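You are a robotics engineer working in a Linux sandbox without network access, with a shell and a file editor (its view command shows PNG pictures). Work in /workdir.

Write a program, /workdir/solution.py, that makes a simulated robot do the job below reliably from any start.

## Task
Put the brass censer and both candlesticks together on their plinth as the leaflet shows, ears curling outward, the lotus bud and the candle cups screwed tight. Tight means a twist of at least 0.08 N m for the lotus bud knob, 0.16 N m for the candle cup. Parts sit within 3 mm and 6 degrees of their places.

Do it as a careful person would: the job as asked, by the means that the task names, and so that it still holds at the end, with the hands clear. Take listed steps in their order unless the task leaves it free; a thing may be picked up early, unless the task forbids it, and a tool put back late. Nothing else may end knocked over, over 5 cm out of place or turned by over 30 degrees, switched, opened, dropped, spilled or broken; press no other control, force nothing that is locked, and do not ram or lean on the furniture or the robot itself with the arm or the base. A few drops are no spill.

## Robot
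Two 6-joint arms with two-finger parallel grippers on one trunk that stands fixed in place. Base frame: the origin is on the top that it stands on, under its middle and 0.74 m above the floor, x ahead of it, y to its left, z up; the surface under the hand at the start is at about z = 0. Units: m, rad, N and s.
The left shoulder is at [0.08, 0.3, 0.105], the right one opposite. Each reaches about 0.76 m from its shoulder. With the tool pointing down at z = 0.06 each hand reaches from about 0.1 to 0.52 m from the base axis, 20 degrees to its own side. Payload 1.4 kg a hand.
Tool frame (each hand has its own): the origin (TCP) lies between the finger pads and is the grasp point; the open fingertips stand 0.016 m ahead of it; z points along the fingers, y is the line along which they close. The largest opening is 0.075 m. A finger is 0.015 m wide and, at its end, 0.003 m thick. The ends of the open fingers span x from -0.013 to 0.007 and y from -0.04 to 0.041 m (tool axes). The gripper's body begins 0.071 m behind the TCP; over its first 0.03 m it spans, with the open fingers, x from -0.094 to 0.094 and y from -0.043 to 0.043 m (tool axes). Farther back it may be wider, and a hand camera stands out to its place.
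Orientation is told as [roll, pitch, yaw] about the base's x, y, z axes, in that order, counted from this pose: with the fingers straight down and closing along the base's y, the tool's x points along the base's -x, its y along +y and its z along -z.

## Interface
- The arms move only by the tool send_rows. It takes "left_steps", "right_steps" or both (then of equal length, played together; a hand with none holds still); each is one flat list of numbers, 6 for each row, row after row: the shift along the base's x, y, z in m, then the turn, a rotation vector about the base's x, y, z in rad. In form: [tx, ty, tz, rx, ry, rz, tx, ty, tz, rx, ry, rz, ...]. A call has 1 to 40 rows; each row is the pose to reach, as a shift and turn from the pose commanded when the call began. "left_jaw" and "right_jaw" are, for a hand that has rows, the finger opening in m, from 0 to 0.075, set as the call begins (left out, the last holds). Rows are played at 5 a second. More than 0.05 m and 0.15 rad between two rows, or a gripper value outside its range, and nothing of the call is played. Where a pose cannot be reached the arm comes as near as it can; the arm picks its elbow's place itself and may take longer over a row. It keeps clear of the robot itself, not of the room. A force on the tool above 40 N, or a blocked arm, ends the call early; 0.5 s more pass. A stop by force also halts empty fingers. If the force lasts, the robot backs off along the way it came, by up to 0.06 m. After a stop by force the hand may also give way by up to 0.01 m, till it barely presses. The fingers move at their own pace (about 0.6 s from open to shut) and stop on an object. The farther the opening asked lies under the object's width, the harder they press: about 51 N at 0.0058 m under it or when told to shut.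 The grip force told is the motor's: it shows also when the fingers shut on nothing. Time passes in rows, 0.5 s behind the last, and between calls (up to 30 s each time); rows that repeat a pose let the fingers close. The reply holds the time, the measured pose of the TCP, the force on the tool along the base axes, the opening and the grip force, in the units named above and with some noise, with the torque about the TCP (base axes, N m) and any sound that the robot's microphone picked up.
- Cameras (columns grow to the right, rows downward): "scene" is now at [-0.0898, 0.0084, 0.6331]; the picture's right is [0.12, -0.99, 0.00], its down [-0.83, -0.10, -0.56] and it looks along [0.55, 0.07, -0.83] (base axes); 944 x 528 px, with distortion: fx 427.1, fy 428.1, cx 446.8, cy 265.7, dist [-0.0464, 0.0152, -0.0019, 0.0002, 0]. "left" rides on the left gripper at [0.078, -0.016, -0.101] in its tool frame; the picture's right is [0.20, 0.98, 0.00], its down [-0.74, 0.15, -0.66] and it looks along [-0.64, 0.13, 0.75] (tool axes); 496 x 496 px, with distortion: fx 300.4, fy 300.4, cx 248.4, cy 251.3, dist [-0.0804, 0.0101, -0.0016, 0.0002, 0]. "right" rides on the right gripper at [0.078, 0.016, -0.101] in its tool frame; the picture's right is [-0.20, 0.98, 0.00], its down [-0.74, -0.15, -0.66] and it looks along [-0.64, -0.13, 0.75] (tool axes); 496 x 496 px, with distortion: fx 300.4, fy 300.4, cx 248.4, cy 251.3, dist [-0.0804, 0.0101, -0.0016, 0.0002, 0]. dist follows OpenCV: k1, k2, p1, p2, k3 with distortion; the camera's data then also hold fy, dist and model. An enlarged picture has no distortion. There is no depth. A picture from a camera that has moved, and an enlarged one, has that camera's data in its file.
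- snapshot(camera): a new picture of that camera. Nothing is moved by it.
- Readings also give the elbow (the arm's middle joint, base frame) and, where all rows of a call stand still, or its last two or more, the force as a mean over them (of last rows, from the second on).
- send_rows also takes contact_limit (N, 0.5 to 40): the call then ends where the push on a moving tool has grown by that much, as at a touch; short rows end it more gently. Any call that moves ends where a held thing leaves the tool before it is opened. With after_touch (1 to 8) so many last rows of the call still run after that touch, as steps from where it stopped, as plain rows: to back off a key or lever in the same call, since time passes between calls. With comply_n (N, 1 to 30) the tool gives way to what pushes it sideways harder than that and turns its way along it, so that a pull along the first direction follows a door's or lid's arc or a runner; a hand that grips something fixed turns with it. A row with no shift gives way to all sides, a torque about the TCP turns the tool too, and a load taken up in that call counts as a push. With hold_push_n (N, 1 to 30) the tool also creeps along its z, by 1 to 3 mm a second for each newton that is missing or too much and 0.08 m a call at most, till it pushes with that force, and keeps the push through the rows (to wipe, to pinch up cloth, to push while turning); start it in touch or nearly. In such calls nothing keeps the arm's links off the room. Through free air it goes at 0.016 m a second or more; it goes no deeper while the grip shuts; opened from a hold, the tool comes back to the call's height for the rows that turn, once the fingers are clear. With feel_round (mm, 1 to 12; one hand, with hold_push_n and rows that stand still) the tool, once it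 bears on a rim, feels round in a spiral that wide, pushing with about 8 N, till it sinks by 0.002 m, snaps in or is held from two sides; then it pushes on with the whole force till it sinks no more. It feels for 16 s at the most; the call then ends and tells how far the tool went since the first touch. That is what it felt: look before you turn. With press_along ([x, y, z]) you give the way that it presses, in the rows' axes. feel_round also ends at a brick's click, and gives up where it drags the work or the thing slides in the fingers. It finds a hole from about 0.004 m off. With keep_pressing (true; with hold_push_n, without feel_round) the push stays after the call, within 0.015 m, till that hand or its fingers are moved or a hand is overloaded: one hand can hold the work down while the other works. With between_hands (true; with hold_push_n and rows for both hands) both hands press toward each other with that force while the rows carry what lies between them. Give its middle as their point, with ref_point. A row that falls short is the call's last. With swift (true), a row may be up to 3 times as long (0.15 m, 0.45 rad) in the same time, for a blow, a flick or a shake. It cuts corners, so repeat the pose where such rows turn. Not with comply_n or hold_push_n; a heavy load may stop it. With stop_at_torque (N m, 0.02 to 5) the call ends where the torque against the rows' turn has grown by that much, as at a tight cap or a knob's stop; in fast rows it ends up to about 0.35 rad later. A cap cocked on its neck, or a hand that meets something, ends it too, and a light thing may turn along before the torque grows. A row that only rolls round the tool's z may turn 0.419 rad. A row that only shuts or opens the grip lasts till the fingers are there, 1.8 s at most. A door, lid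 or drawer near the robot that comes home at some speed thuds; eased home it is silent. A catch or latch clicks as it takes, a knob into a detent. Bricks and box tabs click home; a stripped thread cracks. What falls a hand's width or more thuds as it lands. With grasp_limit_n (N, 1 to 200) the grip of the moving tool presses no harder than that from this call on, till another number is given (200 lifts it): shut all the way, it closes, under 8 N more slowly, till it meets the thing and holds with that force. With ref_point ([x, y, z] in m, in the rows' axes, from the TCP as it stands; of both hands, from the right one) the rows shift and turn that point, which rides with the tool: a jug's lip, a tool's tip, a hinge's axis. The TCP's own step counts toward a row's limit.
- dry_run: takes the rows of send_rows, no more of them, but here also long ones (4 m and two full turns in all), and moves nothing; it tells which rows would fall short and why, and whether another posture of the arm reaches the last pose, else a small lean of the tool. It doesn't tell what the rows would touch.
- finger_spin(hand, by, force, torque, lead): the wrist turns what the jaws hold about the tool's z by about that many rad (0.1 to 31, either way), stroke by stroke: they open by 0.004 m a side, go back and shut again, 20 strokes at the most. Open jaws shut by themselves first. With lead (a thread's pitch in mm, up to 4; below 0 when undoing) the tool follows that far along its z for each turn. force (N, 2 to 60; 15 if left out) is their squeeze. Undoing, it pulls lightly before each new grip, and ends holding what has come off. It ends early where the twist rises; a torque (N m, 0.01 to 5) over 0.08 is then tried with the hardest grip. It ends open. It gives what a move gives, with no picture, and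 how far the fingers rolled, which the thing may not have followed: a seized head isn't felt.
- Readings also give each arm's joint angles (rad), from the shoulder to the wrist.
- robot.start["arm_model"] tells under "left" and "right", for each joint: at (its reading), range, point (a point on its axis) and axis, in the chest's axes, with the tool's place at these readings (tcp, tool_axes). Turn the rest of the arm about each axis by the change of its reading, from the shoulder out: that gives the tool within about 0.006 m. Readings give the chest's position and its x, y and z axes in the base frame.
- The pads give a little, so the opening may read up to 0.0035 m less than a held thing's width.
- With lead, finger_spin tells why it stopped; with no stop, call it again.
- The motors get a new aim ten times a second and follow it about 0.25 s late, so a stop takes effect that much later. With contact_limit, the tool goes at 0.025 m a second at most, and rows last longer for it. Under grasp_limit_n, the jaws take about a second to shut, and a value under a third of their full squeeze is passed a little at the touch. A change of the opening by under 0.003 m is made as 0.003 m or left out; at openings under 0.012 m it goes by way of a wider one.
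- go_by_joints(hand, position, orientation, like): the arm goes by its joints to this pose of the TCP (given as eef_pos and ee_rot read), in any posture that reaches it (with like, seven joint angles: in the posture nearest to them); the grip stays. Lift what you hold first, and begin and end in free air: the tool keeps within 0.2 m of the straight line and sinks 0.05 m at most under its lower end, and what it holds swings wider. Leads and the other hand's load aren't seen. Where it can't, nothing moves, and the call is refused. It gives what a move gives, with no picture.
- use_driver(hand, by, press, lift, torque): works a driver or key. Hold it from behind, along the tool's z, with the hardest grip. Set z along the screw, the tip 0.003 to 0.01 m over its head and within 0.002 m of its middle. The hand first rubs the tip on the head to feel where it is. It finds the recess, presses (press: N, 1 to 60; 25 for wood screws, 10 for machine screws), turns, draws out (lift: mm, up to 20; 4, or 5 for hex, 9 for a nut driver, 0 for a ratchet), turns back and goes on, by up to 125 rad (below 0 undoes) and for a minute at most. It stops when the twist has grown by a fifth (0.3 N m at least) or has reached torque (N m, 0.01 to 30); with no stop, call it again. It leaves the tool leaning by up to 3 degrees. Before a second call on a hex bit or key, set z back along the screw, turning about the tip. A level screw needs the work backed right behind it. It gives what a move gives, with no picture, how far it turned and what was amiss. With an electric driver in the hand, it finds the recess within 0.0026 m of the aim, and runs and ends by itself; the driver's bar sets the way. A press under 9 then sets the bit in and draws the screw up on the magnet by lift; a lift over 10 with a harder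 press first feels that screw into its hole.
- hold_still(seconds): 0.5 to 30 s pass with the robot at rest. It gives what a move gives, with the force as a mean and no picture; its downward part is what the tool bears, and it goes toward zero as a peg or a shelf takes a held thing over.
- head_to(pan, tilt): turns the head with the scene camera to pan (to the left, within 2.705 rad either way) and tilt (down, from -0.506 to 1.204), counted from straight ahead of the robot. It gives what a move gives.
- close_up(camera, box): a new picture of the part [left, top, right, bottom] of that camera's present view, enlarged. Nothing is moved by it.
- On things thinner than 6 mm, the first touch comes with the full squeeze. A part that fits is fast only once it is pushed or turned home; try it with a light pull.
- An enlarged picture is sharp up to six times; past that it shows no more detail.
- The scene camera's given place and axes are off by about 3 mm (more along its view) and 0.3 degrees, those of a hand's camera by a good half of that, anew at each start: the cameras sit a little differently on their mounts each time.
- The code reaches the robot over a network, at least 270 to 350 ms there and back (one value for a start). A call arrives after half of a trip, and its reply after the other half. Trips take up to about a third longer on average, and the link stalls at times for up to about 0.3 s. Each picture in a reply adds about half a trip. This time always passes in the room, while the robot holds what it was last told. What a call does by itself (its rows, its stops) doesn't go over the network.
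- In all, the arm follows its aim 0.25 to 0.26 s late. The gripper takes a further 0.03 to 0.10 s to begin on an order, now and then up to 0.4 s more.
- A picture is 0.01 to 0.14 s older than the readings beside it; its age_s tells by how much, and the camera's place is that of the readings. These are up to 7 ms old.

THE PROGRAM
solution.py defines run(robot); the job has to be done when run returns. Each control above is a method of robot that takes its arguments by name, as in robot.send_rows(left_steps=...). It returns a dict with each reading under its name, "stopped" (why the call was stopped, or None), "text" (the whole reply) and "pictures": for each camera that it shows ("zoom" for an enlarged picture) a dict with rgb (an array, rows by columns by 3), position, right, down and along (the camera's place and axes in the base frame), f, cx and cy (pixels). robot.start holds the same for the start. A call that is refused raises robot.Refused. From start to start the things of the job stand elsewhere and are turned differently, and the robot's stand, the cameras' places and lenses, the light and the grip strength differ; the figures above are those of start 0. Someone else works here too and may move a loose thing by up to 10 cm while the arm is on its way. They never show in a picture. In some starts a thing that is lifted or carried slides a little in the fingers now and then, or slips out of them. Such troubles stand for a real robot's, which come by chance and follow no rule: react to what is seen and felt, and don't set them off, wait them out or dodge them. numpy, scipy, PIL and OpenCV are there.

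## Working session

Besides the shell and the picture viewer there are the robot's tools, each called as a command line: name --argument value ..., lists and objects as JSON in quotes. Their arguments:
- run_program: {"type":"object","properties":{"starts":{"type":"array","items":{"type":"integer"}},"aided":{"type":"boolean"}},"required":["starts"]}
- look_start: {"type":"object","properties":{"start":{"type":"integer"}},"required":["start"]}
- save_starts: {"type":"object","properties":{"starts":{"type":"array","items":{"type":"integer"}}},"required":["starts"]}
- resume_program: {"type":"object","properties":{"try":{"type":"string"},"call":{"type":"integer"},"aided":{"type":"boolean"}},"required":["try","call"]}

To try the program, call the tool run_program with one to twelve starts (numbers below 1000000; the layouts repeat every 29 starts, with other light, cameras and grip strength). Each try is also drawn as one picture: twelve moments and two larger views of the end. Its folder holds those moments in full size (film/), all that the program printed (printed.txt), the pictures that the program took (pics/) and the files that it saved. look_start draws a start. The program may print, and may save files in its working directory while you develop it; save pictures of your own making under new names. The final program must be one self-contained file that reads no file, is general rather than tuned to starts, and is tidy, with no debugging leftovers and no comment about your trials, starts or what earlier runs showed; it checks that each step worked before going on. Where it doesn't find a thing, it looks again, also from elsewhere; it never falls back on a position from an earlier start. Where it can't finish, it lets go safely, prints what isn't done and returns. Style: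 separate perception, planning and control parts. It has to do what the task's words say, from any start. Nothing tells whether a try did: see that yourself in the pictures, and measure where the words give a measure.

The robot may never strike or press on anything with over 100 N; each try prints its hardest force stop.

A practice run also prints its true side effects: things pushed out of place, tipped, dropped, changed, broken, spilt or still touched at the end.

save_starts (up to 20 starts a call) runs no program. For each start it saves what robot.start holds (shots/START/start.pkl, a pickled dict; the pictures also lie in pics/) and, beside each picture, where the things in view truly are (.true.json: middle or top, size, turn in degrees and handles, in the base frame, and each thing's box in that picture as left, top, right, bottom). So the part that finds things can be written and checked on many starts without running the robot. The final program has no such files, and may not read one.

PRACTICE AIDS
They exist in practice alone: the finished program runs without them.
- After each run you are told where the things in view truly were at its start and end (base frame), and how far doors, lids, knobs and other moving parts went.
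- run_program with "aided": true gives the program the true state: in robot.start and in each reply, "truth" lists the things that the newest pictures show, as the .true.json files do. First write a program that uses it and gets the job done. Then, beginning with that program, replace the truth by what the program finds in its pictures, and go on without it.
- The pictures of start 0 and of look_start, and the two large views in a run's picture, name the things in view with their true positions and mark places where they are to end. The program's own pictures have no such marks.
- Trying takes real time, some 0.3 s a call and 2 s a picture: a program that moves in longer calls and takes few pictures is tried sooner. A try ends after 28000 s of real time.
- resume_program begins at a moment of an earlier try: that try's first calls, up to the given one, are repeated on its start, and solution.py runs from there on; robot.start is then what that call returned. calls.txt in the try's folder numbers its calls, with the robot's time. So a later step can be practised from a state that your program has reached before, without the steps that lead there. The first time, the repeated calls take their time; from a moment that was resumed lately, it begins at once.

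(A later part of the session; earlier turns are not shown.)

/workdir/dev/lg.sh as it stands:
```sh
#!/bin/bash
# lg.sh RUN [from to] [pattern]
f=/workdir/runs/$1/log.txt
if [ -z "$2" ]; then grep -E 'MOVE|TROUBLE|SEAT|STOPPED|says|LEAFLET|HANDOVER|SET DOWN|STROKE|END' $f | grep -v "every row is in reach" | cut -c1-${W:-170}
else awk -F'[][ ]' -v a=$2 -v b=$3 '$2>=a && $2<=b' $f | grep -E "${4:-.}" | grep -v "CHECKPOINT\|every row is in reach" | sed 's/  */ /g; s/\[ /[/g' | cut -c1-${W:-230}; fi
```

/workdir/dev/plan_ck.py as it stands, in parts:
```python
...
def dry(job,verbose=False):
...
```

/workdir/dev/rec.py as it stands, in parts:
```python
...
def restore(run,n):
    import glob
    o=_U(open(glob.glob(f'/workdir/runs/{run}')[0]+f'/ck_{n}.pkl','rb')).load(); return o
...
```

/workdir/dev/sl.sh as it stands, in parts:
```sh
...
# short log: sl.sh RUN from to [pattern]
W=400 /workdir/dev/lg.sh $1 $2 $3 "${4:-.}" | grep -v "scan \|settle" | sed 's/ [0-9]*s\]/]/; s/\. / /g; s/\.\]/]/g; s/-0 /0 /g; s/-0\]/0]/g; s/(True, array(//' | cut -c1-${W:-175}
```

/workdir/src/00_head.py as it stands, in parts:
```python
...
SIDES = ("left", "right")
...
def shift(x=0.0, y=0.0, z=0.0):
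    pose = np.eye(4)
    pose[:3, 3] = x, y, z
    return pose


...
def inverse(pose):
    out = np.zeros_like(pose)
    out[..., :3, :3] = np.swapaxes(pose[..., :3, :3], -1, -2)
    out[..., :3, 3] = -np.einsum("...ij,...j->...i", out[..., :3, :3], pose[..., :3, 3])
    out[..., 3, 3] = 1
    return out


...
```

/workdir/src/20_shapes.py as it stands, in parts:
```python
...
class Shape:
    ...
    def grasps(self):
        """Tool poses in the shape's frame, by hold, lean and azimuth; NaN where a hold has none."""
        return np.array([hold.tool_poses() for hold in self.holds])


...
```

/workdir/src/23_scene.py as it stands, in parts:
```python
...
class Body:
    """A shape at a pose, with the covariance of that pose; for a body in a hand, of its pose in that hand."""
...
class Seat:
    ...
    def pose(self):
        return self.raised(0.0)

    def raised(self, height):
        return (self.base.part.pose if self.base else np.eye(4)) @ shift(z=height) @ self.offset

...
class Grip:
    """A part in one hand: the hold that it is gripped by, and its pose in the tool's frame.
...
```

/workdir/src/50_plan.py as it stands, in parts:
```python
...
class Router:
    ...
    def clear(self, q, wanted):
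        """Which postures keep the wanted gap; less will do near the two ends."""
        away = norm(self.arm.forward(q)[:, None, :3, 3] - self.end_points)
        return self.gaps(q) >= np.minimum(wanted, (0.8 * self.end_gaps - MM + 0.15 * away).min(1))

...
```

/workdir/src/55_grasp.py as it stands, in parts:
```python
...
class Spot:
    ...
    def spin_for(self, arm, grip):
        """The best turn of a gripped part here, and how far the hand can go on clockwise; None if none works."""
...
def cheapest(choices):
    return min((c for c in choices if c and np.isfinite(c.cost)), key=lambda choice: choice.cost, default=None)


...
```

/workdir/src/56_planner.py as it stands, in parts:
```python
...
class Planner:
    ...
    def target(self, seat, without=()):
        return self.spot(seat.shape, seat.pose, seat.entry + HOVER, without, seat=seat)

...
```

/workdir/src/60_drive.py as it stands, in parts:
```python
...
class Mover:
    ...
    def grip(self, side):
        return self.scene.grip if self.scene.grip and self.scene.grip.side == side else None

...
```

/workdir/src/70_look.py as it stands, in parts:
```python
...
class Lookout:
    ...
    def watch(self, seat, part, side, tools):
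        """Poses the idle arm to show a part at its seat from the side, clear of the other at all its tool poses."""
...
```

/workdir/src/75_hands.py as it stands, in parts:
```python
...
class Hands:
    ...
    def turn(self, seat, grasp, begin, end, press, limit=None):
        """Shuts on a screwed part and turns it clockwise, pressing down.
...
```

```bash
cd /workdir; cat > /tmp/s1.py <<'E'
exec(open('/workdir/dev/plan_ck.py').read().split("if __name__")[0])
job=restore('022_start13',276); job.planner.shunned.clear()
t=time.time(); print(dry(job), time.time()-t)
job=restore('022_start13',276); job.planner.shunned.clear()
sc=job.scene; print([ (s.shape.name,bool(s.part)) for s in sc.seats], sc.grip and sc.grip.part.shape.name)
def log(*a): print(*a)
class M:
    def travel(s,side,q): print('travel',side,q)
job.lookout.mover=M()
for seat in sc.seats:
    if seat.base and seat.base.part and not seat.part:
        for side in SIDES:
            tg=job.planner.target(seat); g=cheapest(tg.grasps(job.driver.arms[side]))
            if not g: continue
            sp=tg.spin_for(job.driver.arms[side],Grip(side,None,g.hold,inverse(g.pose)) if False else type('G',(),dict(hold=g.hold,pose=inverse(g.pose)))())
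            tool=seat.pose@turn(2,sp[0])@g.pose
            t=time.time(); print(seat.shape.name,side,end=' ')
            job.lookout.watch(seat,Body(seat.shape,seat.raised(seat.entry+0.003)),side,[shift(z=seat.entry)@tool,tool]); print(time.time()-t)
E
python3 /tmp/s1.py 2>&1 | tail -30
```

```text
drip pan left   watch right [-0.19 -0.1   0.13]
travel right [ 1.3652 -0.4403  1.8887  0.8654  1.77    0.0976]
0.4948618412017822
drip pan right   watch left [-0.12  0.13  0.11]
travel left [-0.1824 -0.8163  2.1707  1.4104  0.5042 -1.664 ]
0.4490962028503418
plain neck left   watch right [-0.17  0.05  0.06]
travel right [ 2.2205 -0.9038  2.3997  1.3373  2.7502  1.6591]
0.18088865280151367
plain neck right   watch left [-0.08  0.1   0.12]
travel left [ 1.1773 -0.2255  1.8863  0.4327  1.5209  0.4585]
0.5185072422027588
plain neck left   watch right [-0.16 -0.16  0.08]
travel right [ 1.4118 -0.9537  2.4749  0.5036  1.8651 -0.7474]
0.5656144618988037
plain neck right   watch left [-0.09  0.18  0.13]
travel left [-0.3176 -0.952   2.1433  1.0818  0.6903 -1.1298]
0.4832167625427246
candle cup left   watch right [-0.2  -0.02  0.06]
travel right [ 1.3237 -0.9976  2.0045  1.4396  1.5791  0.3313]
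0.17570996284484863
candle cup right   watch left [-0.08  0.11  0.04]
travel left [ 1.1056 -0.2778  2.18    0.102   1.357   0.3801]
0.5209038257598877
candle cup left   watch right [ 0.13 -0.21 -0.02]
travel right [ 0.0669  0.4364  1.4987  1.0104  0.3756 -1.3913]
0.5770576000213623
candle cup right   watch left [-0.13  0.05  0.06]
travel left [ 0.9456 -0.7365  2.0925  0.967   1.8649  0.7986]
0.460040807723999
```

run_program --starts '[0,1,2,13]' --aided true

```text
start 0: the program ran to its end; ended at 2221 s after 1266 calls; force stops 0; side effects: none; picture: runs/023_start0/film.png
truly, at the start (base frame, m): altar plinth middle [0.258, -0.02, 0.013], turned -12.0 degrees; censer stand middle [0.333, 0.228, 0.028], turned -26.0 degrees; censer bowl middle [0.136, 0.492, 0.038], turned 87.0 degrees; censer ear middle [0.241, -0.176, 0.048], turned -89.0 degrees; censer ear middle [0.286, -0.176, 0.048], turned -89.0 degrees; censer lid middle [0.286, -0.295, 0.022], turned 179.0 degrees; candlestick foot middle [0.364, 0.338, 0.074], turned -110.0 degrees; fluted stem middle [0.266, 0.534, 0.025], turned 1.0 degrees; drip pan middle [0.442, 0.466, 0.008], turned 101.0 degrees; candlestick foot middle [0.422, 0.123, 0.074], turned 23.0 degrees; drip pan middle [0.424, -0.419, 0.008], turned 66.0 degrees; plain neck middle [0.47, -0.305, 0.019], turned 178.0 degrees; lotus bud knob middle [0.526, -0.255, 0.013], turned 107.0 degrees; candle cup middle [0.182, 0.21, 0.017], turned 177.0 degrees; candle cup middle [0.419, -0.195, 0.017], turned -109.0 degrees; ear block middle [0.264, -0.166, 0.013], turned -89.0 degrees
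truly, at the end (base frame, m): altar plinth middle [0.259, -0.02, 0.013], turned -12.0 degrees; censer stand middle [0.258, -0.019, 0.048], turned -13.0 degrees; censer bowl middle [0.258, -0.019, 0.103], turned -14.0 degrees; censer ear middle [0.322, -0.035, 0.139], turned -14.0 degrees; censer ear middle [0.193, -0.003, 0.139], turned 166.0 degrees; censer lid middle [0.257, -0.018, 0.155], turned 93.0 degrees; candlestick foot middle [0.129, 0.008, 0.094], turned 92.0 degrees; fluted stem middle [0.129, 0.007, 0.081], turned 171.0 degrees; drip pan middle [0.129, 0.007, 0.114], turned -75.0 degrees; plain neck middle [0.129, 0.008, 0.141], turned 34.0 degrees; candlestick foot middle [0.387, -0.046, 0.094], turned -86.0 degrees; fluted stem middle [0.386, -0.046, 0.081], turned 147.0 degrees; drip pan middle [0.386, -0.046, 0.114], turned 75.0 degrees; plain neck middle [0.386, -0.045, 0.141], turned 111.0 degrees; lotus bud knob middle [0.257, -0.018, 0.188], turned 163.0 degrees; candle cup middle [0.129, 0.008, 0.177], turned 152.0 degrees
The censer and both candlesticks are assembled on the plinth.

start 1: the program ran to its end; ended at 857 s after 591 calls; force stops 0; side effects: none; picture: runs/023_start1/film.png
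truly, at the start (base frame, m): altar plinth middle [0.283, -0.154, 0.013], turned -76.0 degrees; censer stand middle [0.455, -0.142, 0.028], turned -59.0 degrees; censer bowl middle [0.249, 0.156, 0.038], turned 103.0 degrees; censer ear middle [0.267, -0.422, 0.048], turned -94.0 degrees; censer ear middle [0.312, -0.425, 0.048], turned -94.0 degrees; censer lid middle [0.142, -0.41, 0.022], turned -168.0 degrees; candlestick foot middle [0.444, 0.252, 0.074], turned 80.0 degrees; fluted stem middle [0.18, 0.286, 0.025], turned -172.0 degrees; drip pan middle [0.394, 0.129, 0.008], turned 65.0 degrees; plain neck middle [0.518, 0.143, 0.019], turned 166.0 degrees; candlestick foot middle [0.455, -0.249, 0.074], turned -95.0 degrees; fluted stem middle [0.161, -0.622, 0.025], turned 150.0 degrees; drip pan middle [0.42, -0.472, 0.008], turned -30.0 degrees; plain neck middle [0.328, -0.568, 0.019], turned 159.0 degrees; lotus bud knob middle [0.167, -0.512, 0.013], turned -56.0 degrees; candle cup middle [0.26, 0.266, 0.017], turned 31.0 degrees
truly, at the end (base frame, m): altar plinth middle [0.283, -0.154, 0.013], turned -76.0 degrees; censer stand middle [0.282, -0.154, 0.048], turned -76.0 degrees; censer bowl middle [0.281, -0.155, 0.103], turned 103.0 degrees; censer ear middle [0.267, -0.422, 0.048], turned -94.0 degrees; censer ear middle [0.312, -0.425, 0.048], turned -94.0 degrees; censer lid middle [0.282, -0.155, 0.155], turned 57.0 degrees; candlestick foot middle [0.251, -0.026, 0.094], turned 19.0 degrees; drip pan middle [0.394, 0.129, 0.008], turned 65.0 degrees; plain neck middle [0.518, 0.143, 0.019], turned 166.0 degrees; candlestick foot middle [0.315, -0.282, 0.094], turned -96.0 degrees; fluted stem middle [0.161, -0.622, 0.025], turned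 150.0 degrees; drip pan middle [0.42, -0.472, 0.008], turned -30.0 degrees; candle cup middle [0.329, -0.495, 0.017], turned 12.0 degrees; ear block middle [0.29, -0.413, 0.013], turned -94.0 degrees
Stopped: the right arm was stopped: out of reach. Not done: lotus bud not in place, censer ear not in place, censer ear not in place, fluted stem not in place, fluted stem not in place, drip pan not in place, drip pan not in place, plain neck not in place, plain neck not in place, candle cup not in place, candle cup not in place.

start 2: the program ran to its end; ended at 535 s after 311 calls; force stops 0; side effects: al foot is still touched; picture: runs/023_start2/film.png
truly, at the start (base frame, m): altar plinth middle [0.321, 0.36, 0.013], turned 7.0 degrees; censer stand middle [0.318, 0.138, 0.028], turned 127.0 degrees; censer bowl middle [0.294, 0.562, 0.038], turned -7.0 degrees; censer ear middle [0.166, 0.056, 0.048], turned -92.0 degrees; censer ear middle [0.211, 0.054, 0.048], turned -92.0 degrees; censer lid middle [0.197, -0.166, 0.022], turned 82.0 degrees; candlestick foot middle [0.459, 0.669, 0.074], turned 95.0 degrees; fluted stem middle [0.139, 0.638, 0.025], turned 72.0 degrees; drip pan middle [0.511, 0.563, 0.008], turned -171.0 degrees; plain neck middle [0.125, 0.468, 0.019], turned -67.0 degrees; candlestick foot middle [0.462, 0.129, 0.074], turned -99.0 degrees; fluted stem middle [0.159, 0.134, 0.025], turned -6.0 degrees; drip pan middle [0.593, -0.068, 0.008], turned -56.0 degrees; plain neck middle [0.339, -0.08, 0.019], turned 103.0 degrees; lotus bud knob middle [0.426, 0.058, 0.013], turned -92.0 degrees; candle cup middle [0.203, 0.778, 0.017], turned 53.0 degrees
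truly, at the end (base frame, m): altar plinth middle [0.321, 0.36, 0.013], turned 7.0 degrees; censer stand middle [0.32, 0.36, 0.048], turned -173.0 degrees; censer ear middle [0.166, 0.056, 0.048], turned -92.0 degrees; censer ear middle [0.211, 0.054, 0.048], turned -92.0 degrees; censer lid middle [0.197, -0.166, 0.022], turned 82.0 degrees; candlestick foot middle [0.137, 0.628, 0.266], turned -128.0 degrees; candlestick foot middle [0.462, 0.129, 0.074], turned -99.0 degrees; fluted stem middle [0.159, 0.134, 0.025], turned -6.0 degrees; drip pan middle [0.593, -0.068, 0.008], turned -56.0 degrees; plain neck middle [0.339, -0.08, 0.019], turned 103.0 degrees; lotus bud knob middle [0.426, 0.058, 0.013], turned -92.0 degrees; candle cup middle [0.423, -0.108, 0.017], turned 116.0 degrees
Stopped: the candlestick foot cannot be made out in the hand. Not done: candlestick foot not in place, candlestick foot not in place, censer bowl not in place, censer lid not in place, lotus bud not in place, censer ear not in place, censer ear not in place, fluted stem not in place, fluted stem not in place, drip pan not in place, drip pan not in place, plain neck not in place, plain neck not in place, candle cup not in place, candle cup not in place.

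start 13: the program ran to its end; ended at 739 s after 455 calls; force stops 0; side effects: none; picture: runs/023_start13/film.png
truly, at the start (base frame, m): altar plinth middle [0.3, -0.053, 0.013], turned 76.0 degrees; censer stand middle [0.465, -0.11, 0.028], turned 23.0 degrees; censer bowl middle [0.218, 0.271, 0.038], turned -8.0 degrees; censer ear middle [0.252, -0.297, 0.048], turned -91.0 degrees; censer ear middle [0.297, -0.298, 0.048], turned -91.0 degrees; censer lid middle [0.573, -0.348, 0.022], turned 28.0 degrees; candlestick foot middle [0.612, 0.319, 0.074], turned -20.0 degrees; drip pan middle [0.415, 0.256, 0.008], turned 55.0 degrees; plain neck middle [0.325, 0.244, 0.019], turned 117.0 degrees; candlestick foot middle [0.369, -0.292, 0.074], turned 91.0 degrees; drip pan middle [0.46, -0.241, 0.008], turned -95.0 degrees; plain neck middle [0.109, -0.172, 0.019], turned -44.0 degrees; lotus bud knob middle [0.166, -0.303, 0.012], turned -122.0 degrees; candle cup middle [0.41, 0.382, 0.017], turned -29.0 degrees; candle cup middle [0.134, -0.524, 0.017], turned 40.0 degrees; ear block middle [0.275, -0.287, 0.013], turned -91.0 degrees
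truly, at the end (base frame, m): altar plinth middle [0.3, -0.053, 0.013], turned 76.0 degrees; censer bowl middle [0.298, -0.052, 0.103], turned -104.0 degrees; censer ear middle [0.252, -0.297, 0.048], turned -91.0 degrees; censer ear middle [0.297, -0.298, 0.048], turned -91.0 degrees; censer lid middle [0.299, -0.053, 0.155], turned 89.0 degrees; candlestick foot middle [0.331, 0.076, 0.094], turned 73.0 degrees; candlestick foot middle [0.268, -0.18, 0.094], turned 152.0 degrees; fluted stem middle [0.209, -0.396, 0.025], turned 81.0 degrees; drip pan middle [0.46, -0.241, 0.008], turned -95.0 degrees; plain neck middle [0.109, -0.172, 0.019], turned -44.0 degrees; lotus bud knob middle [0.166, -0.303, 0.012], turned -122.0 degrees; candle cup middle [0.134, -0.524, 0.017], turned 40.0 degrees; ear block middle [0.275, -0.287, 0.013], turned -91.0 degrees
Stopped: the left hand does not get at the lotus bud this way. Not done: lotus bud not in place, censer ear not in place, censer ear not in place, fluted stem not in place, fluted stem not in place, drip pan not in place, drip pan not in place, plain neck not in place, plain neck not in place, candle cup not in place, candle cup not in place.
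```

View /workdir/runs/023_start0/film.png

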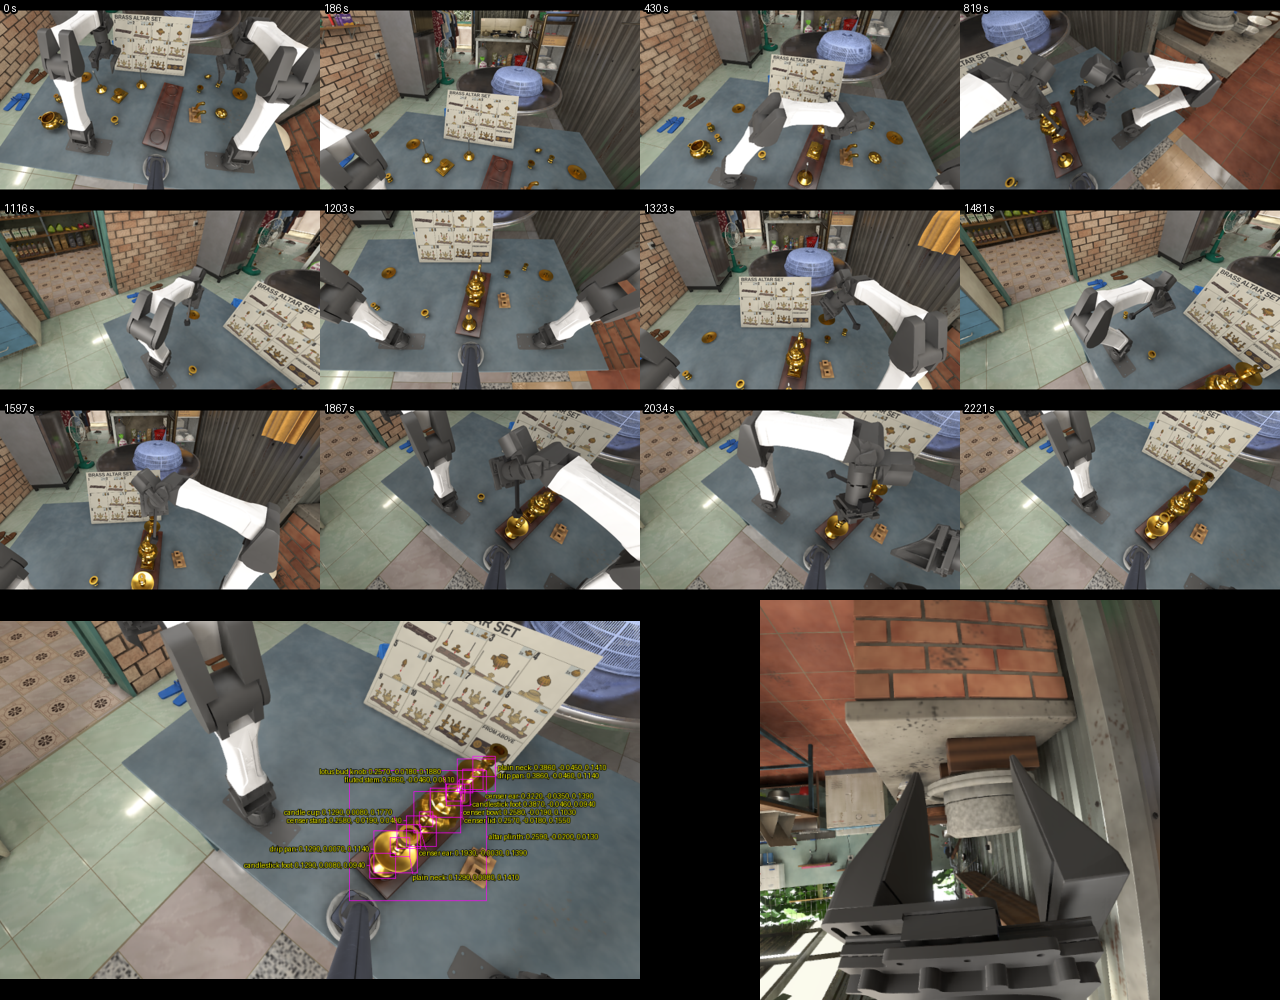

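```bash
cd /workdir; for s in 0 1 2 13; do echo "== $s"; W=130 dev/lg.sh 023_start$s | sed 's/(True, array(//; s/  */ /g'; done
```

```text
== 0
[107 179s] LEAFLET [(array([0.604, 0.105, 0. ]), 0, array([-0.094, -0.231, 0. ]), array([0.166, 0.217, 0.285]))] MISSING []
[110 186s] MOVE censer stand [0.334 0.228 0. ] left 0 23 0.4 [ 0.258, -0.02 , 0.02 ]))
[157 247s] SEAT censer stand [0.8 2.9 3.5] 3.5
[157 247s] TROUBLE the censer stand does not sit right
[157 247s] MOVE censer stand [ 0.258 -0.02 0.023] right 0 23 0.3 [ 0.258, -0.021, 0.02 ]))
[225 326s] SEAT censer stand [3.2 0.1 0. ] 0.0
[225 326s] MOVE candlestick foot [0.366 0.339 0. ] left 1 8 1.4 [0.129, 0.005, 0.02 ]))
[261 381s] SEAT candlestick foot [1.1 0.2 0.1] 0.1
[261 381s] MOVE candlestick foot [0.424 0.123 0. ] left 1 38 1.7 [ 0.388, -0.047, 0.02 ]))
[304 435s] SEAT candlestick foot [0.5 0.1 0.1] 0.1
[304 435s] MOVE censer bowl [0.138 0.492 0. ] left 0 15 0.8 [ 0.262, -0.022, 0.066]))
[352 501s] SEAT censer bowl [1.3 0.3 0.4] 0.4
[352 501s] MOVE censer lid [ 0.287 -0.296 0. ] left 0 45 0.4 [ 0.259, -0.02 , 0.134]))
[387 554s] SEAT censer lid [ 0.6 -0.1 0.4] 0.4
[387 554s] MOVE lotus bud [ 0.52 -0.237 0.01 ] right 0 60 1.4 [ 0.258, -0.02 , 0.168]))
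[425 616s] SEAT lotus bud [0.3 6. 0.7] 0.7
[425 616s] STROKE left 3.0 30 [ -60. 0. -120.] 4.2
[434 637s] SEAT lotus bud [0.1 5.8 0.2] 0.2
[464 720s] SEAT lotus bud [0.1 3.4 0.2] 0.2
[492 799s] SEAT lotus bud [0.2 1.2 0.4] 0.4
[512 853s] SEAT lotus bud [ 0.2 -0.3 0.3] 0.3
[516 862s] STROKE right 16.0 23 [45. 90. 15.] 5.7
[524 879s] SEAT lotus bud [0.2 0.6 0.3] 0.3
[537 924s] send_rows STOPPED stopped in row 17 (right hand): the torque grew by the amount asked; the commanded pose is now the me
[541 932s] send_rows STOPPED stopped in row 3 (right hand): the torque grew by the amount asked; the commanded pose is now the mea
[545 938s] send_rows STOPPED stopped in row 3 (right hand): the torque grew by the amount asked; the commanded pose is now the mea
[557 960s] SEAT lotus bud [ 0.1 -0.1 0.2] 0.2
[557 960s] MOVE censer ear [ 0.284 -0.161 0.005] right 0 23 4.0 [ 0.205, -0.008, 0.095]))
[610 1030s] SEAT censer ear [ 0.8 -0.1 2.3] 2.1
[610 1030s] MOVE censer ear [ 0.24 -0.163 0.005] left 2 30 6.2 [ 0.309, -0.031, 0.095]))
[663 1100s] SEAT censer ear [1.4 0.2 1.5] 1.5
[663 1100s] MOVE fluted stem [0.268 0.534 0. ] left 0 45 1.1 [0.13 , 0.006, 0.056]))
[708 1172s] SEAT fluted stem [ 1.7 -0.4 0.5] 0.5
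[708 1172s] MOVE fluted stem [ 0.123 -0.369 0. ] right 1 38 3.2 [ 0.387, -0.048, 0.056]))
[716 1188s] dry_run says None ["right hand would fall short: row 1 (row 1: the arm would meet the robot's body; short by 0.016 m a
[716 1188s] TROUBLE the right hand does not get at the fluted stem this way
[716 1188s] MOVE fluted stem [ 0.124 -0.371 -0. ] right 1 38 4.6 [ 0.387, -0.048, 0.056]))
[722 1194s] dry_run says None ["right hand would fall short: row 2 (row 2: the arm would meet the robot's body; short by 0.035 m a
[722 1194s] TROUBLE the right hand does not get at the fluted stem this way
[735 1209s] MOVE fluted stem [ 0.125 -0.371 -0. ] right 0 8 3.1 (False, array([ 0.37, -0.3 , 0. ]))
[760 1243s] MOVE fluted stem [ 0.369 -0.299 -0.001] right 0 38 1.0 [ 0.387, -0.048, 0.056]))
[800 1296s] SEAT fluted stem [ 1.2 -0.2 0.2] 0.2
[800 1296s] MOVE drip pan [ 0.425 -0.42 0. ] right 0 38 0.5 [ 0.387, -0.049, 0.106]))
[836 1350s] SEAT drip pan [0.4 0.4 0.2] 0.2
[836 1350s] MOVE drip pan [0.444 0.468 0. ] left 0 45 0.5 [0.131, 0.004, 0.106]))
[873 1408s] SEAT drip pan [0.8 1. 0.1] 0.1
[873 1408s] MOVE plain neck [ 0.471 -0.306 0. ] right 0 30 0.3 [ 0.387, -0.048, 0.122]))
[911 1466s] SEAT plain neck [ 0.3 -0.7 0.2] 0.2
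[911 1466s] MOVE plain neck [0.22 0.461 0. ] left 0 23 0.4 [0.129, 0.008, 0.122]))
[951 1532s] SEAT plain neck [ 0.9 -0.8 0.1] 0.1
[951 1532s] MOVE candle cup [ 0.42 -0.196 0. ] right 0 45 0.8 [ 0.387, -0.048, 0.16 ]))
[989 1589s] SEAT candle cup [0.7 3.6 0.2] 0.2
[989 1589s] STROKE right 3.0 38 [ 75. 120. 15.] 4.9
[997 1606s] SEAT candle cup [0.4 3.3 0.2] 0.2
[1027 1683s] SEAT candle cup [0.5 1.6 0.1] 0.1
[1055 1758s] SEAT candle cup [ 0.5 -0.1 0.3] 0.3
[1059 1766s] STROKE right 16.0 30 [ 60. 105. 30.] 5.9
[1069 1781s] SEAT candle cup [ 0.5 -0.3 0.2] 0.2
[1082 1824s] send_rows STOPPED stopped in row 3 (right hand): the torque grew by the amount asked; the commanded pose is now the m
[1086 1831s] send_rows STOPPED stopped in row 3 (right hand): the torque grew by the amount asked; the commanded pose is now the m
[1098 1855s] SEAT candle cup [ 0.5 -0.5 0.2] 0.2
[1098 1855s] MOVE candle cup [0.183 0.209 0. ] right 0 38 1.2 [0.13 , 0.006, 0.16 ]))
[1147 1920s] SEAT candle cup [0. 3.2 0.1] 0.1
[1147 1920s] STROKE left 3.0 30 [ 0. 45. -45.] 5.2
[1156 1940s] SEAT candle cup [0.1 3.2 0.2] 0.2
[1186 2012s] SEAT candle cup [0.3 1.8 0. ] 0.0
[1214 2083s] SEAT candle cup [0.4 0.3 0. ] 0.0
[1218 2091s] STROKE left 16.0 23 [ 0. 45. -30.] 5.7
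[1226 2105s] SEAT candle cup [ 0.4 -0.1 0.2] 0.2
[1247 2175s] send_rows STOPPED stopped in row 8 (left hand): the torque grew by the amount asked; the commanded pose is now the me
[1251 2182s] send_rows STOPPED stopped in row 3 (left hand): the torque grew by the amount asked; the commanded pose is now the me
[1263 2207s] SEAT candle cup [ 0.4 -1.3 0.2] 0.2
[1266 2220s] END [] cpu 102.807858596
== 1
[98 152s] LEAFLET [(array([ 0.614, -0.131, 0. ]), 0, array([-0.09 , -0.221, 0. ]), array([0.17 , 0.227, 0.285]))] MISSING []
[101 155s] MOVE censer stand [ 0.456 -0.142 0. ] right 0 23 0.3 [ 0.283, -0.155, 0.02 ]))
[135 199s] SEAT censer stand [1. 0. 0.3] 0.1
[135 199s] MOVE candlestick foot [0.446 0.252 0. ] left 1 8 1.3 [ 0.252, -0.027, 0.02 ]))
[169 251s] SEAT candlestick foot [0.7 0.3 0.1] 0.1
[169 251s] MOVE candlestick foot [ 0.457 -0.25 0. ] right 0 30 1.6 [ 0.314, -0.283, 0.02 ]))
[203 304s] SEAT candlestick foot [ 0.9 -0.1 0. ] 0.0
[203 304s] MOVE censer bowl [0.25 0.156 0. ] right 0 23 1.0 [ 0.282, -0.155, 0.066]))
[239 360s] SEAT censer bowl [ 0.7 -0.1 1. ] 1.0
[239 360s] MOVE censer lid [ 0.143 -0.41 0. ] right 0 8 1.5 [ 0.282, -0.155, 0.134]))
[247 376s] dry_run says None ["right hand would fall short: row 1 (row 1: the arm would meet the robot's body; short by 0.03 m and
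[247 376s] TROUBLE the right hand does not get at the censer lid this way
[247 376s] MOVE censer lid [ 0.144 -0.411 0. ] right 0 23 2.6 [ 0.282, -0.155, 0.134]))
[318 461s] TROUBLE the censer lid does not go into its seat
[412 566s] TROUBLE the censer lid does not go into its seat
[444 615s] SEAT censer lid [0.8 0.2 0.4] 0.4
[444 615s] MOVE lotus bud [ 0.178 -0.528 0.011] right 0 30 4.0 (False, array([0.15, 0.1 , 0. ]))
[449 636s] send_rows says None ["right hand out of reach, approached as far as the arm can: row 4 (row 4: the arm would meet the r
[450 637s] TROUBLE the right arm was stopped: out of reach
[450 637s] MOVE lotus bud [ 0.178 -0.528 0.011] right 0 30 7.9 (False, array([ 0.43, -0.18, 0. ]))
[453 644s] send_rows says None ["right hand out of reach, approached as far as the arm can: row 1 (row 1: the arm would meet the r
[454 645s] TROUBLE the right arm was stopped: out of reach
[466 660s] MOVE lotus bud [ 0.178 -0.528 0.011] right 0 30 11.9 (False, array([ 0.43, -0.18, 0. ]))
[470 670s] send_rows says None ["right hand out of reach, approached as far as the arm can: row 4 (row 4: the arm would meet the r
[471 671s] TROUBLE the right arm was stopped: out of reach
[483 686s] MOVE lotus bud [ 0.178 -0.528 0.011] right 0 30 15.9 (False, array([ 0.43, -0.18, 0. ]))
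[487 696s] send_rows says None ["right hand out of reach, approached as far as the arm can: row 4 (row 4: the arm would meet the r
[488 697s] TROUBLE the right arm was stopped: out of reach
[500 711s] MOVE lotus bud [ 0.178 -0.528 0.011] right 0 30 19.9 (False, array([ 0.43, -0.18, 0. ]))
[504 722s] send_rows says None ["right hand out of reach, approached as far as the arm can: row 4 (row 4: the arm would meet the r
[505 723s] TROUBLE the right arm was stopped: out of reach
[517 738s] MOVE lotus bud [ 0.178 -0.528 0.011] right 0 30 23.9 (False, array([ 0.43, -0.18, 0. ]))
[521 748s] send_rows says None ["right hand out of reach, approached as far as the arm can: row 4 (row 4: the arm would meet the r
[522 749s] TROUBLE the right arm was stopped: out of reach
[534 763s] MOVE lotus bud [ 0.178 -0.528 0.011] right 0 30 27.9 (False, array([ 0.43, -0.18, 0. ]))
[538 773s] send_rows says None ["right hand out of reach, approached as far as the arm can: row 4 (row 4: the arm would meet the r
[539 774s] TROUBLE the right arm was stopped: out of reach
[551 788s] MOVE lotus bud [ 0.178 -0.528 0.011] right 0 30 31.9 (False, array([ 0.43, -0.18, 0. ]))
[555 799s] send_rows says None ["right hand out of reach, approached as far as the arm can: row 5 (row 5: the arm would meet the r
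[556 800s] TROUBLE the right arm was stopped: out of reach
[568 814s] MOVE lotus bud [ 0.178 -0.528 0.011] right 0 30 35.9 (False, array([ 0.43, -0.18, 0. ]))
[572 826s] send_rows says None ["right hand out of reach, approached as far as the arm can: row 4 (row 4: the arm would meet the r
[573 827s] TROUBLE the right arm was stopped: out of reach
[585 842s] MOVE lotus bud [ 0.178 -0.528 0.011] right 0 30 39.9 (False, array([ 0.43, -0.18, 0. ]))
[589 853s] send_rows says None ["right hand out of reach, approached as far as the arm can: row 5 (row 5: the arm would meet the r
[590 854s] TROUBLE the right arm was stopped: out of reach
[591 857s] END ['lotus bud not in place', 'censer ear not in place', 'censer ear not in place', 'fluted stem not in place', 'flute
== 2
[107 166s] LEAFLET [(array([0.595, 0.237, 0. ]), -1, array([-0.081, -0.218, 0. ]), array([0.181, 0.234, 0.285]))] MISSING []
[110 173s] MOVE censer stand [0.316 0.139 0. ] left 0 23 0.3 [0.319, 0.359, 0.02 ]))
[147 223s] SEAT censer stand [ 0.5 -0.2 0.3] 0.1
[147 223s] MOVE candlestick foot [0.459 0.672 0. ] left 0 38 1.8 [0.45 , 0.376, 0.02 ]))
[170 268s] TROUBLE the candlestick foot cannot be made out in the hand
[178 292s] TROUBLE the candlestick foot cannot be made out in the hand
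[195 326s] TROUBLE the candlestick foot cannot be made out in the hand
[212 360s] TROUBLE the candlestick foot cannot be made out in the hand
[229 393s] TROUBLE the candlestick foot cannot be made out in the hand
[246 427s] TROUBLE the candlestick foot cannot be made out in the hand
[263 462s] TROUBLE the candlestick foot cannot be made out in the hand
[271 476s] SET DOWN [0.31 0.04 0. ]
[280 495s] TROUBLE the candlestick foot cannot be made out in the hand
[290 509s] SET DOWN [0.31 0.04 0. ]
[295 512s] TROUBLE the candlestick foot cannot be made out in the hand
[295 512s] SET DOWN [0.31 0.04 0. ]
[300 516s] SET DOWN [0.31 0.04 0. ]
[305 521s] SET DOWN [0.31 0.04 0. ]
[311 535s] END ['candlestick foot not in place', 'candlestick foot not in place', 'censer bowl not in place', 'censer lid not in p
== 13
[113 178s] LEAFLET [(array([ 0.619, -0.029, 0. ]), 1, array([-0.091, -0.224, 0. ]), array([0.17 , 0.225, 0.285]))] MISSING [
[116 182s] MOVE censer stand [ 0.465 -0.111 0. ] right 0 23 0.3 [ 0.3 , -0.053, 0.02 ]))
[151 231s] SEAT censer stand [1.5 0.2 0.3] 0.0
[151 231s] MOVE candlestick foot [ 0.37 -0.294 0. ] right 1 0 1.3 [ 0.268, -0.181, 0.02 ]))
[186 284s] SEAT candlestick foot [0.3 0.1 0. ] 0.0
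[186 284s] MOVE candlestick foot [0.613 0.319 0. ] left 0 38 1.8 [0.332, 0.075, 0.02 ]))
[232 355s] SEAT candlestick foot [1.6 0.1 0. ] 0.0
[232 355s] MOVE censer bowl [0.218 0.27 0. ] left 0 23 1.2 [ 0.299, -0.055, 0.066]))
[286 436s] SEAT censer bowl [0.9 0.3 0.5] 0.5
[286 436s] MOVE censer lid [ 0.573 -0.349 0. ] right 0 30 0.3 [ 0.299, -0.053, 0.134]))
[324 493s] SEAT censer lid [0.5 0. 0. ] 0.0
[324 493s] MOVE lotus bud [ 0.179 -0.32 0.01 ] left 0 38 3.1 (False, array([0.17, 0.04, 0. ]))
[332 510s] dry_run says None ["left hand would fall short: row 1, 2 (row 1: the arm would meet the robot's body; short by 0.037 m 
[332 510s] TROUBLE the left hand does not get at the lotus bud this way
[332 510s] MOVE lotus bud [ 0.179 -0.319 0.011] left 0 38 6.6 (False, array([0.31, 0.38, 0. ]))
[338 519s] dry_run says None ["left hand would fall short: row 1, 2 (row 1: the arm would meet the robot's body; short by 0.035 m 
[338 519s] TROUBLE the left hand does not get at the lotus bud this way
[350 540s] MOVE lotus bud [ 0.179 -0.319 0.012] left 0 38 10.4 (False, array([0.31, 0.38, 0. ]))
[357 556s] dry_run says None ["left hand would fall short: row 1, 2 (row 1: the arm would meet the robot's body; short by 0.036 m 
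[357 556s] TROUBLE the left hand does not get at the lotus bud this way
[369 577s] MOVE lotus bud [ 0.178 -0.318 0.011] left 0 38 14.3 (False, array([0.31, 0.38, 0. ]))
[376 594s] dry_run says None ["left hand would fall short: row 1, 2 (row 1: the arm would meet the robot's body; short by 0.037 m 
[376 594s] TROUBLE the left hand does not get at the lotus bud this way
[388 616s] MOVE lotus bud [ 0.178 -0.318 0.012] left 0 38 18.4 (False, array([0.31, 0.38, 0. ]))
[388 616s] TROUBLE the left arm has no clear way
[399 633s] MOVE lotus bud [ 0.178 -0.318 0.012] left 0 38 22.4 (False, array([0.31, 0.38, 0. ]))
[399 633s] TROUBLE the left arm has no clear way
[409 650s] MOVE lotus bud [ 0.178 -0.318 0.012] left 0 38 26.4 (False, array([0.31, 0.38, 0. ]))
[416 667s] dry_run says None ["left hand would fall short: row 1, 2 (row 1: the arm would meet the robot's body; short by 0.036 m 
[416 667s] TROUBLE the left hand does not get at the lotus bud this way
[428 688s] MOVE lotus bud [ 0.178 -0.318 0.012] left 0 38 30.3 (False, array([0.31, 0.38, 0. ]))
[428 688s] TROUBLE the left arm has no clear way
[438 705s] MOVE lotus bud [ 0.178 -0.318 0.012] left 0 38 34.3 (False, array([0.31, 0.38, 0. ]))
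[438 705s] TROUBLE the left arm has no clear way
[448 721s] MOVE lotus bud [ 0.178 -0.318 0.012] left 0 38 38.3 (False, array([0.31, 0.38, 0. ]))
[455 737s] dry_run says None ["left hand would fall short: row 1, 2 (row 1: the arm would meet the robot's body; short by 0.036 m 
[455 737s] TROUBLE the left hand does not get at the lotus bud this way
[455 737s] END ['lotus bud not in place', 'censer ear not in place', 'censer ear not in place', 'fluted stem not in place', 'flute
```

```bash
cd /workdir; cat src/50_plan*; cat src/22_hand*; grep -h "would meet" runs/*/log.txt | cut -c1-420 | awk 'NR%6==1' | head -8
```

```text
# =============================================================================
# Planning: ways that keep clear
# =============================================================================

FAR = 0.04
JOINT_WEIGHTS = np.array([0.35, 0.3, 0.3, 0.18, 0.15, 0.07])
POST_BODY = Body(POST, np.eye(4))


def gaps_between(movers, bodies):
    """Least distance from moving groups of points to bodies, for each of n cases; FAR at most.

    A mover is (n poses, cluster, allowance). A body's pose is one pose, or one for each case.
    """
    middles = np.array([apply(poses, cluster[0]) for poses, cluster, _ in movers])
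    radii = np.array([cluster[1] for _, cluster, _ in movers])[:, None]
    gaps = np.full(middles.shape[1], FAR)
    for body in bodies:
        back = inverse(body.pose)
        local = np.einsum("...ij,...j->...i", back[..., :3, :3], middles) + back[..., :3, 3]
        near = norm(local - np.clip(local, body.shape.low, body.shape.high)) - radii < gaps
        for index in np.flatnonzero(near.any(1)):
            poses, (_, _, points), allowance = movers[index]
            cases = np.flatnonzero(near[index] & (gaps > 0))
            relative = (back if back.ndim == 2 else back[cases]) @ poses[cases]
            gaps[cases] = np.minimum(gaps[cases], body.shape.distance(apply(relative, points)).min(1) + allowance)
    return gaps


def hand_movers(side, tools, width):
    """The fingertips, and the rest of the hand, as movers."""
    fingers = [(tools @ shift(y=sign * width / 2), FINGERS[sign].clusters) for sign in (-1, 1)]
    return ([(poses, clusters[0], 2.5 * MM) for poses, clusters in fingers],
            [(poses, cluster, MM) for poses, clusters in fingers for cluster in clusters[1:]]
            + [(tools, cluster, -MM) for cluster in PALMS[side].clusters])


def clearance(arm, q, width, obstacles, grip=None, brushed=(), floor=0.0):
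    """Least gap between the arm (with what it grips) and everything else, for each row of q.

    The fingertips may come near brushed bodies. The hand has to stay above floor. Gaps to the
    shoulders and upper arms count for less, as the robot keeps a margin there.
    """
    frames = arm.frames(q, arm.true_links)
    tips, hand = hand_movers(arm.side, frames[6], width)
    load = [(frames[6] @ grip.pose, grip.part.shape.clusters[0], 0.0)] if grip else []
    limbs = [(frames[joint], cluster, -4 * MM) for joint in (1, 2, 3) for cluster in LIMBS[joint].clusters]
    stout = [body for body in obstacles if body.shape in LIMBS[:2]]
    to_stout = gaps_between(tips + hand + load, stout + [Body(LIMBS[j], frames[j]) for j in (0, 1)])
    gaps = np.min([gaps_between(tips + hand + load + limbs, [POST_BODY] + [b for b in obstacles if b not in stout]),
                   to_stout * abs(to_stout) / FAR, gaps_between(limbs, stout)], 0)
    if brushed:
        gaps = np.minimum(gaps, gaps_between(hand, brushed))
    for movers, level in ((tips + hand + load, floor), (limbs, 0.0)):
        for poses, (middle, radius, points), allowance in movers:
            low = np.flatnonzero(apply(poses, middle)[:, 2] - radius - level < gaps)
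            heights = poses[low, 2, :3] @ points.T + poses[low, 2, 3:] - level
            gaps[low] = np.minimum(gaps[low], heights.min(1, initial=1) + allowance)
    return gaps


class Router:
    """Finds a way for one arm through joint space that keeps clear of obstacles.

    If both ends have the hand above floor, it stays there all the way.
    """

    ROUNDS = ((22 * MM, 0, 0), (22 * MM, 50, 0.5), (16 * MM, 60, 1), (13 * MM, 60, 1), (10 * MM, 80, 1.5), (7 * MM, 120, 2))

    def __init__(self, arm, start, goal, width, obstacles, grip=None, floor=0.0):
        self.arm, self.grip, self.ends = arm, grip, np.array([start, goal])
        floor *= clearance(arm, self.ends, width, [], grip, floor=floor).min() > 0.01
        self.gaps = lambda q: clearance(arm, q, width, obstacles, grip, floor=floor)
        self.end_gaps, self.end_points = self.gaps(self.ends), arm.forward(self.ends)[:, :3, 3]

    def clear(self, q, wanted):
        """Which postures keep the wanted gap; less will do near the two ends."""
        away = norm(self.arm.forward(q)[:, None, :3, 3] - self.end_points)
        return self.gaps(q) >= np.minimum(wanted, (0.8 * self.end_gaps - MM + 0.15 * away).min(1))

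    def clear_lines(self, starts, ends, wanted):
        """Which straight ways are clear; each is tried ever more finely."""
        good, pieces = np.ones(len(starts), bool), 2
        lengths = (abs(ends - starts) * JOINT_WEIGHTS).sum(1)
        while len(live := np.flatnonzero(good & (lengths > 0.007 * pieces))):
            shares = np.arange(1, pieces, 2)[:, None, None] / pieces
            q = starts[live] + shares * (ends - starts)[live]
            good[live] = self.clear(q.reshape(-1, 6), wanted).reshape(q.shape[:2]).all(0)
            pieces *= 2
        return good

    def lengths(self, nodes):
        """Cost of the way between any two postures; tipping a heavy load counts too."""
        lengths = norm((nodes[:, None] - nodes) * JOINT_WEIGHTS) + 0.03
        if self.grip:
            downs = (self.arm.forward(nodes) @ self.grip.pose)[:, 2, :3]
            tipping = np.minimum(norm(downs - downs[0]), norm(downs - downs[1])) * self.grip.part.shape.mass
            lengths += tipping[:, None] + tipping
        return lengths

    def route(self, rng):
        """The corners of the way after its start; None if none is found."""
        nodes, good = self.ends, np.zeros((2, 2), bool)
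        for wanted, count, wildness in self.ROUNDS:
            fresh = np.r_[waypoints_between(self.arm, self.ends, count, wildness, rng),
                          waypoints_near(self.arm, self.ends, count // 3, rng)]
            nodes = np.r_[nodes, fresh[self.clear(fresh, wanted)]] if len(fresh) else nodes
            lengths, good = self.lengths(nodes), np.pad(good, (0, len(nodes) - len(good)))
            tried = good | np.eye(len(nodes), dtype=bool)
            for attempt in range(5):
                far, before = dijkstra(sparse.csr_matrix(lengths * good), indices=[0, 1], return_predecessors=True)
                guess = np.where(np.isfinite(far), far, lengths[:2] + 1)
                through = guess[0][:, None] + lengths + guess[1]
                through[tried | (np.isinf(far[0])[:, None] & np.isinf(far[1]))] = np.inf
                order = np.argsort(through, axis=None)[:70]
                first, second = np.unravel_index(order[through.flat[order] < far[0, 1]], through.shape)
                if attempt == 4 or not len(first):
                    break
                tried[first, second] = tried[second, first] = True
                good[first, second] = good[second, first] = self.clear_lines(nodes[first], nodes[second], wanted)
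            if np.isfinite(far[0, 1]):
                route = [before[1, 0]]
                while route[-1] != 1:
                    route.append(before[1, route[-1]])
                return nodes[route]
        return None


def waypoints_near(arm, postures, count, rng):
    """Random postures a little above or behind given ones."""
    tools = arm.forward(postures[rng.integers(0, len(postures), count)])
    tools[:, :3, 3] += (rng.normal(size=(count, 3)) * 0.015 + np.outer(rng.uniform(0, 0.07, count), UP)
                        - tools[:, :3, 2] * rng.uniform(-0.01, 0.05, (count, 1)))
    q = arm.backward(tools)
    return q[arm.margin(q) > 0.02]


def waypoints_between(arm, ends, count, wildness, rng):
    """Random postures, most of them above the ends of a way or above the way itself."""
    share = np.clip(rng.uniform(-0.7, 1.7, (count * 3, 1)), 0, 1)
    tools = arm.forward(ends[0] + share * (ends[1] - ends[0]))
    lift = rng.uniform(0.1, 1, count * 3)
    tools[:, 2, 3] += lift * np.maximum(0.2 + 0.12 * wildness - tools[:, 2, 3], 0.1 * wildness)
    outward = tools[:, :2, 3] - arm.base[:2]
    inward = np.maximum(norm(outward) - 0.22, 0) * np.maximum(rng.uniform(-1, 1, count * 3), 0) * min(2 * wildness, 1)
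    tools[:, :2, 3] += rng.normal(size=(count * 3, 2)) * 0.03 * wildness - unit(outward) * inward[:, None]
    q = arm.backward(tools)
    q[:, 3] = np.minimum(q[:, 3], JOINT_RANGE[3, 1] - 0.12)
    q[:, 3] -= rng.uniform(0, 0.4 * wildness, count * 3) * rng.integers(0, 2, count * 3)
    return q[arm.margin(q) > 0.08][:count]


def solid(*layers):
    """A convex grey piece from layers of (z, x span, y span) in mm."""
    return [Piece(np.array([(x, y, z) for z, xs, ys in layers for x in xs for y in ys]) * MM, "robot", None)]


def strut(start, end, width):
    """A square bar between two points in mm."""
    along = unit(np.subtract(end, start))
    across = unit(np.cross(along, [0.1, 1, 0.1]))
    spokes = np.array([across, np.cross(along, across)]) * width / 2
    corners = [tip + a * spokes[0] + b * spokes[1] for tip in (start, end) for a in (-1, 1) for b in (-1, 1)]
    return [Piece(np.array(corners) * MM, "robot", None)]


def finger(sign):
    """One finger in the tool's frame with the jaws shut."""
    def out(thickness):
        return 0, sign * thickness
    pieces = (solid((15, (-6, 6.5), out(3)), (-20, (-35, 6.5), out(14)))
              + solid((-20, (-35, 6.5), out(14)), (-42, (-60, 6.5), out(21)))
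              + solid((-42, (-60, 6.5), out(21)), (-57, (-98, 6.5), out(27)), (-66, (-98, 6.5), out(27))))
    return Shape("finger", pieces, gap=5 * MM)


LENS, LENS_AXIS = np.array([78, -16, -101]) * MM, np.array([-0.64, 0.13, 0.75])


def palm(sign):
    """The gripper's body, with the camera on its bracket, in the tool's frame."""
    lens = LENS * [1, sign, 1] / MM
    back = lens - 12 * LENS_AXIS * [1, sign, 1]
    motor = lathe([(30, -200), (30, -95)], "robot", None, 12)[0]
    motor.corners[:, 0] -= HAND_OFFSET
    return Shape("palm", solid((-60, (-100, 7), (-43, 43)), (-95, (-95, 3), (-43, 43))) + [motor]
                 + strut(lens, 2 * back - lens, 24) + strut(back, np.array([-20, 0, -125]), 10), gap=9 * MM)


FINGERS = {sign: finger(sign) for sign in (-1, 1)}
PALMS = {"left": palm(1), "right": palm(-1)}
LIMBS = [Shape(name, sum((block(*spans, "robot", None) for spans in boxes), []), gap=20 * MM) for name, boxes in (
    ("shoulder", [((-35, 52), 80, (-105, 35))]),
    ("upper arm", [(66, 80, (-33, 60)), (60, 54, (60, 215)), (68, 84, (215, 298))]),
    ("forearm", [((-75, 35), 84, (-33, 35)), ((-98, -24), 64, (0, 180)), ((-96, -24), 74, (180, 278))]),
    ("wrist", [((-33, 32), 74, (-32, 108)), ((-97, -33), 66, (38, 106))]))]


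def hand_bodies(side, tool, width):
    return [Body(FINGERS[sign], tool @ shift(y=sign * width / 2)) for sign in (-1, 1)] + [Body(PALMS[side], tool)]


def robot_bodies(side, frames, width):
    """The bodies of one arm at these joint frames and jaw opening."""
    return hand_bodies(side, frames[6], width) + [Body(shape, frame) for shape, frame in zip(LIMBS, frames)]


[86 116s] send_rows says None ["left hand out of reach, approached as far as the arm can: row 3 (row 3: the arm would meet the robot's body; short by 0.007 m and 0.0 rad)"]
[352 508s] send_rows says None ["left hand out of reach, approached as far as the arm can: row 5 (row 5: the arm would meet the robot's body; short by 0.003 m and 0.0 rad)"]
[247 376s] dry_run says None ["right hand would fall short: row 1 (row 1: the arm would meet the robot's body; short by 0.03 m and 0.0 rad; another posture of the arm reaches the last pose)"]
[521 748s] send_rows says None ["right hand out of reach, approached as far as the arm can: row 4 (row 4: the arm would meet the robot's body; short by 0.027 m and 0.035 rad)"]
[338 519s] dry_run says None ["left hand would fall short: row 1, 2 (row 1: the arm would meet the robot's body; short by 0.035 m and 0.0 rad; another posture of the arm reaches the last pose)"]
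```

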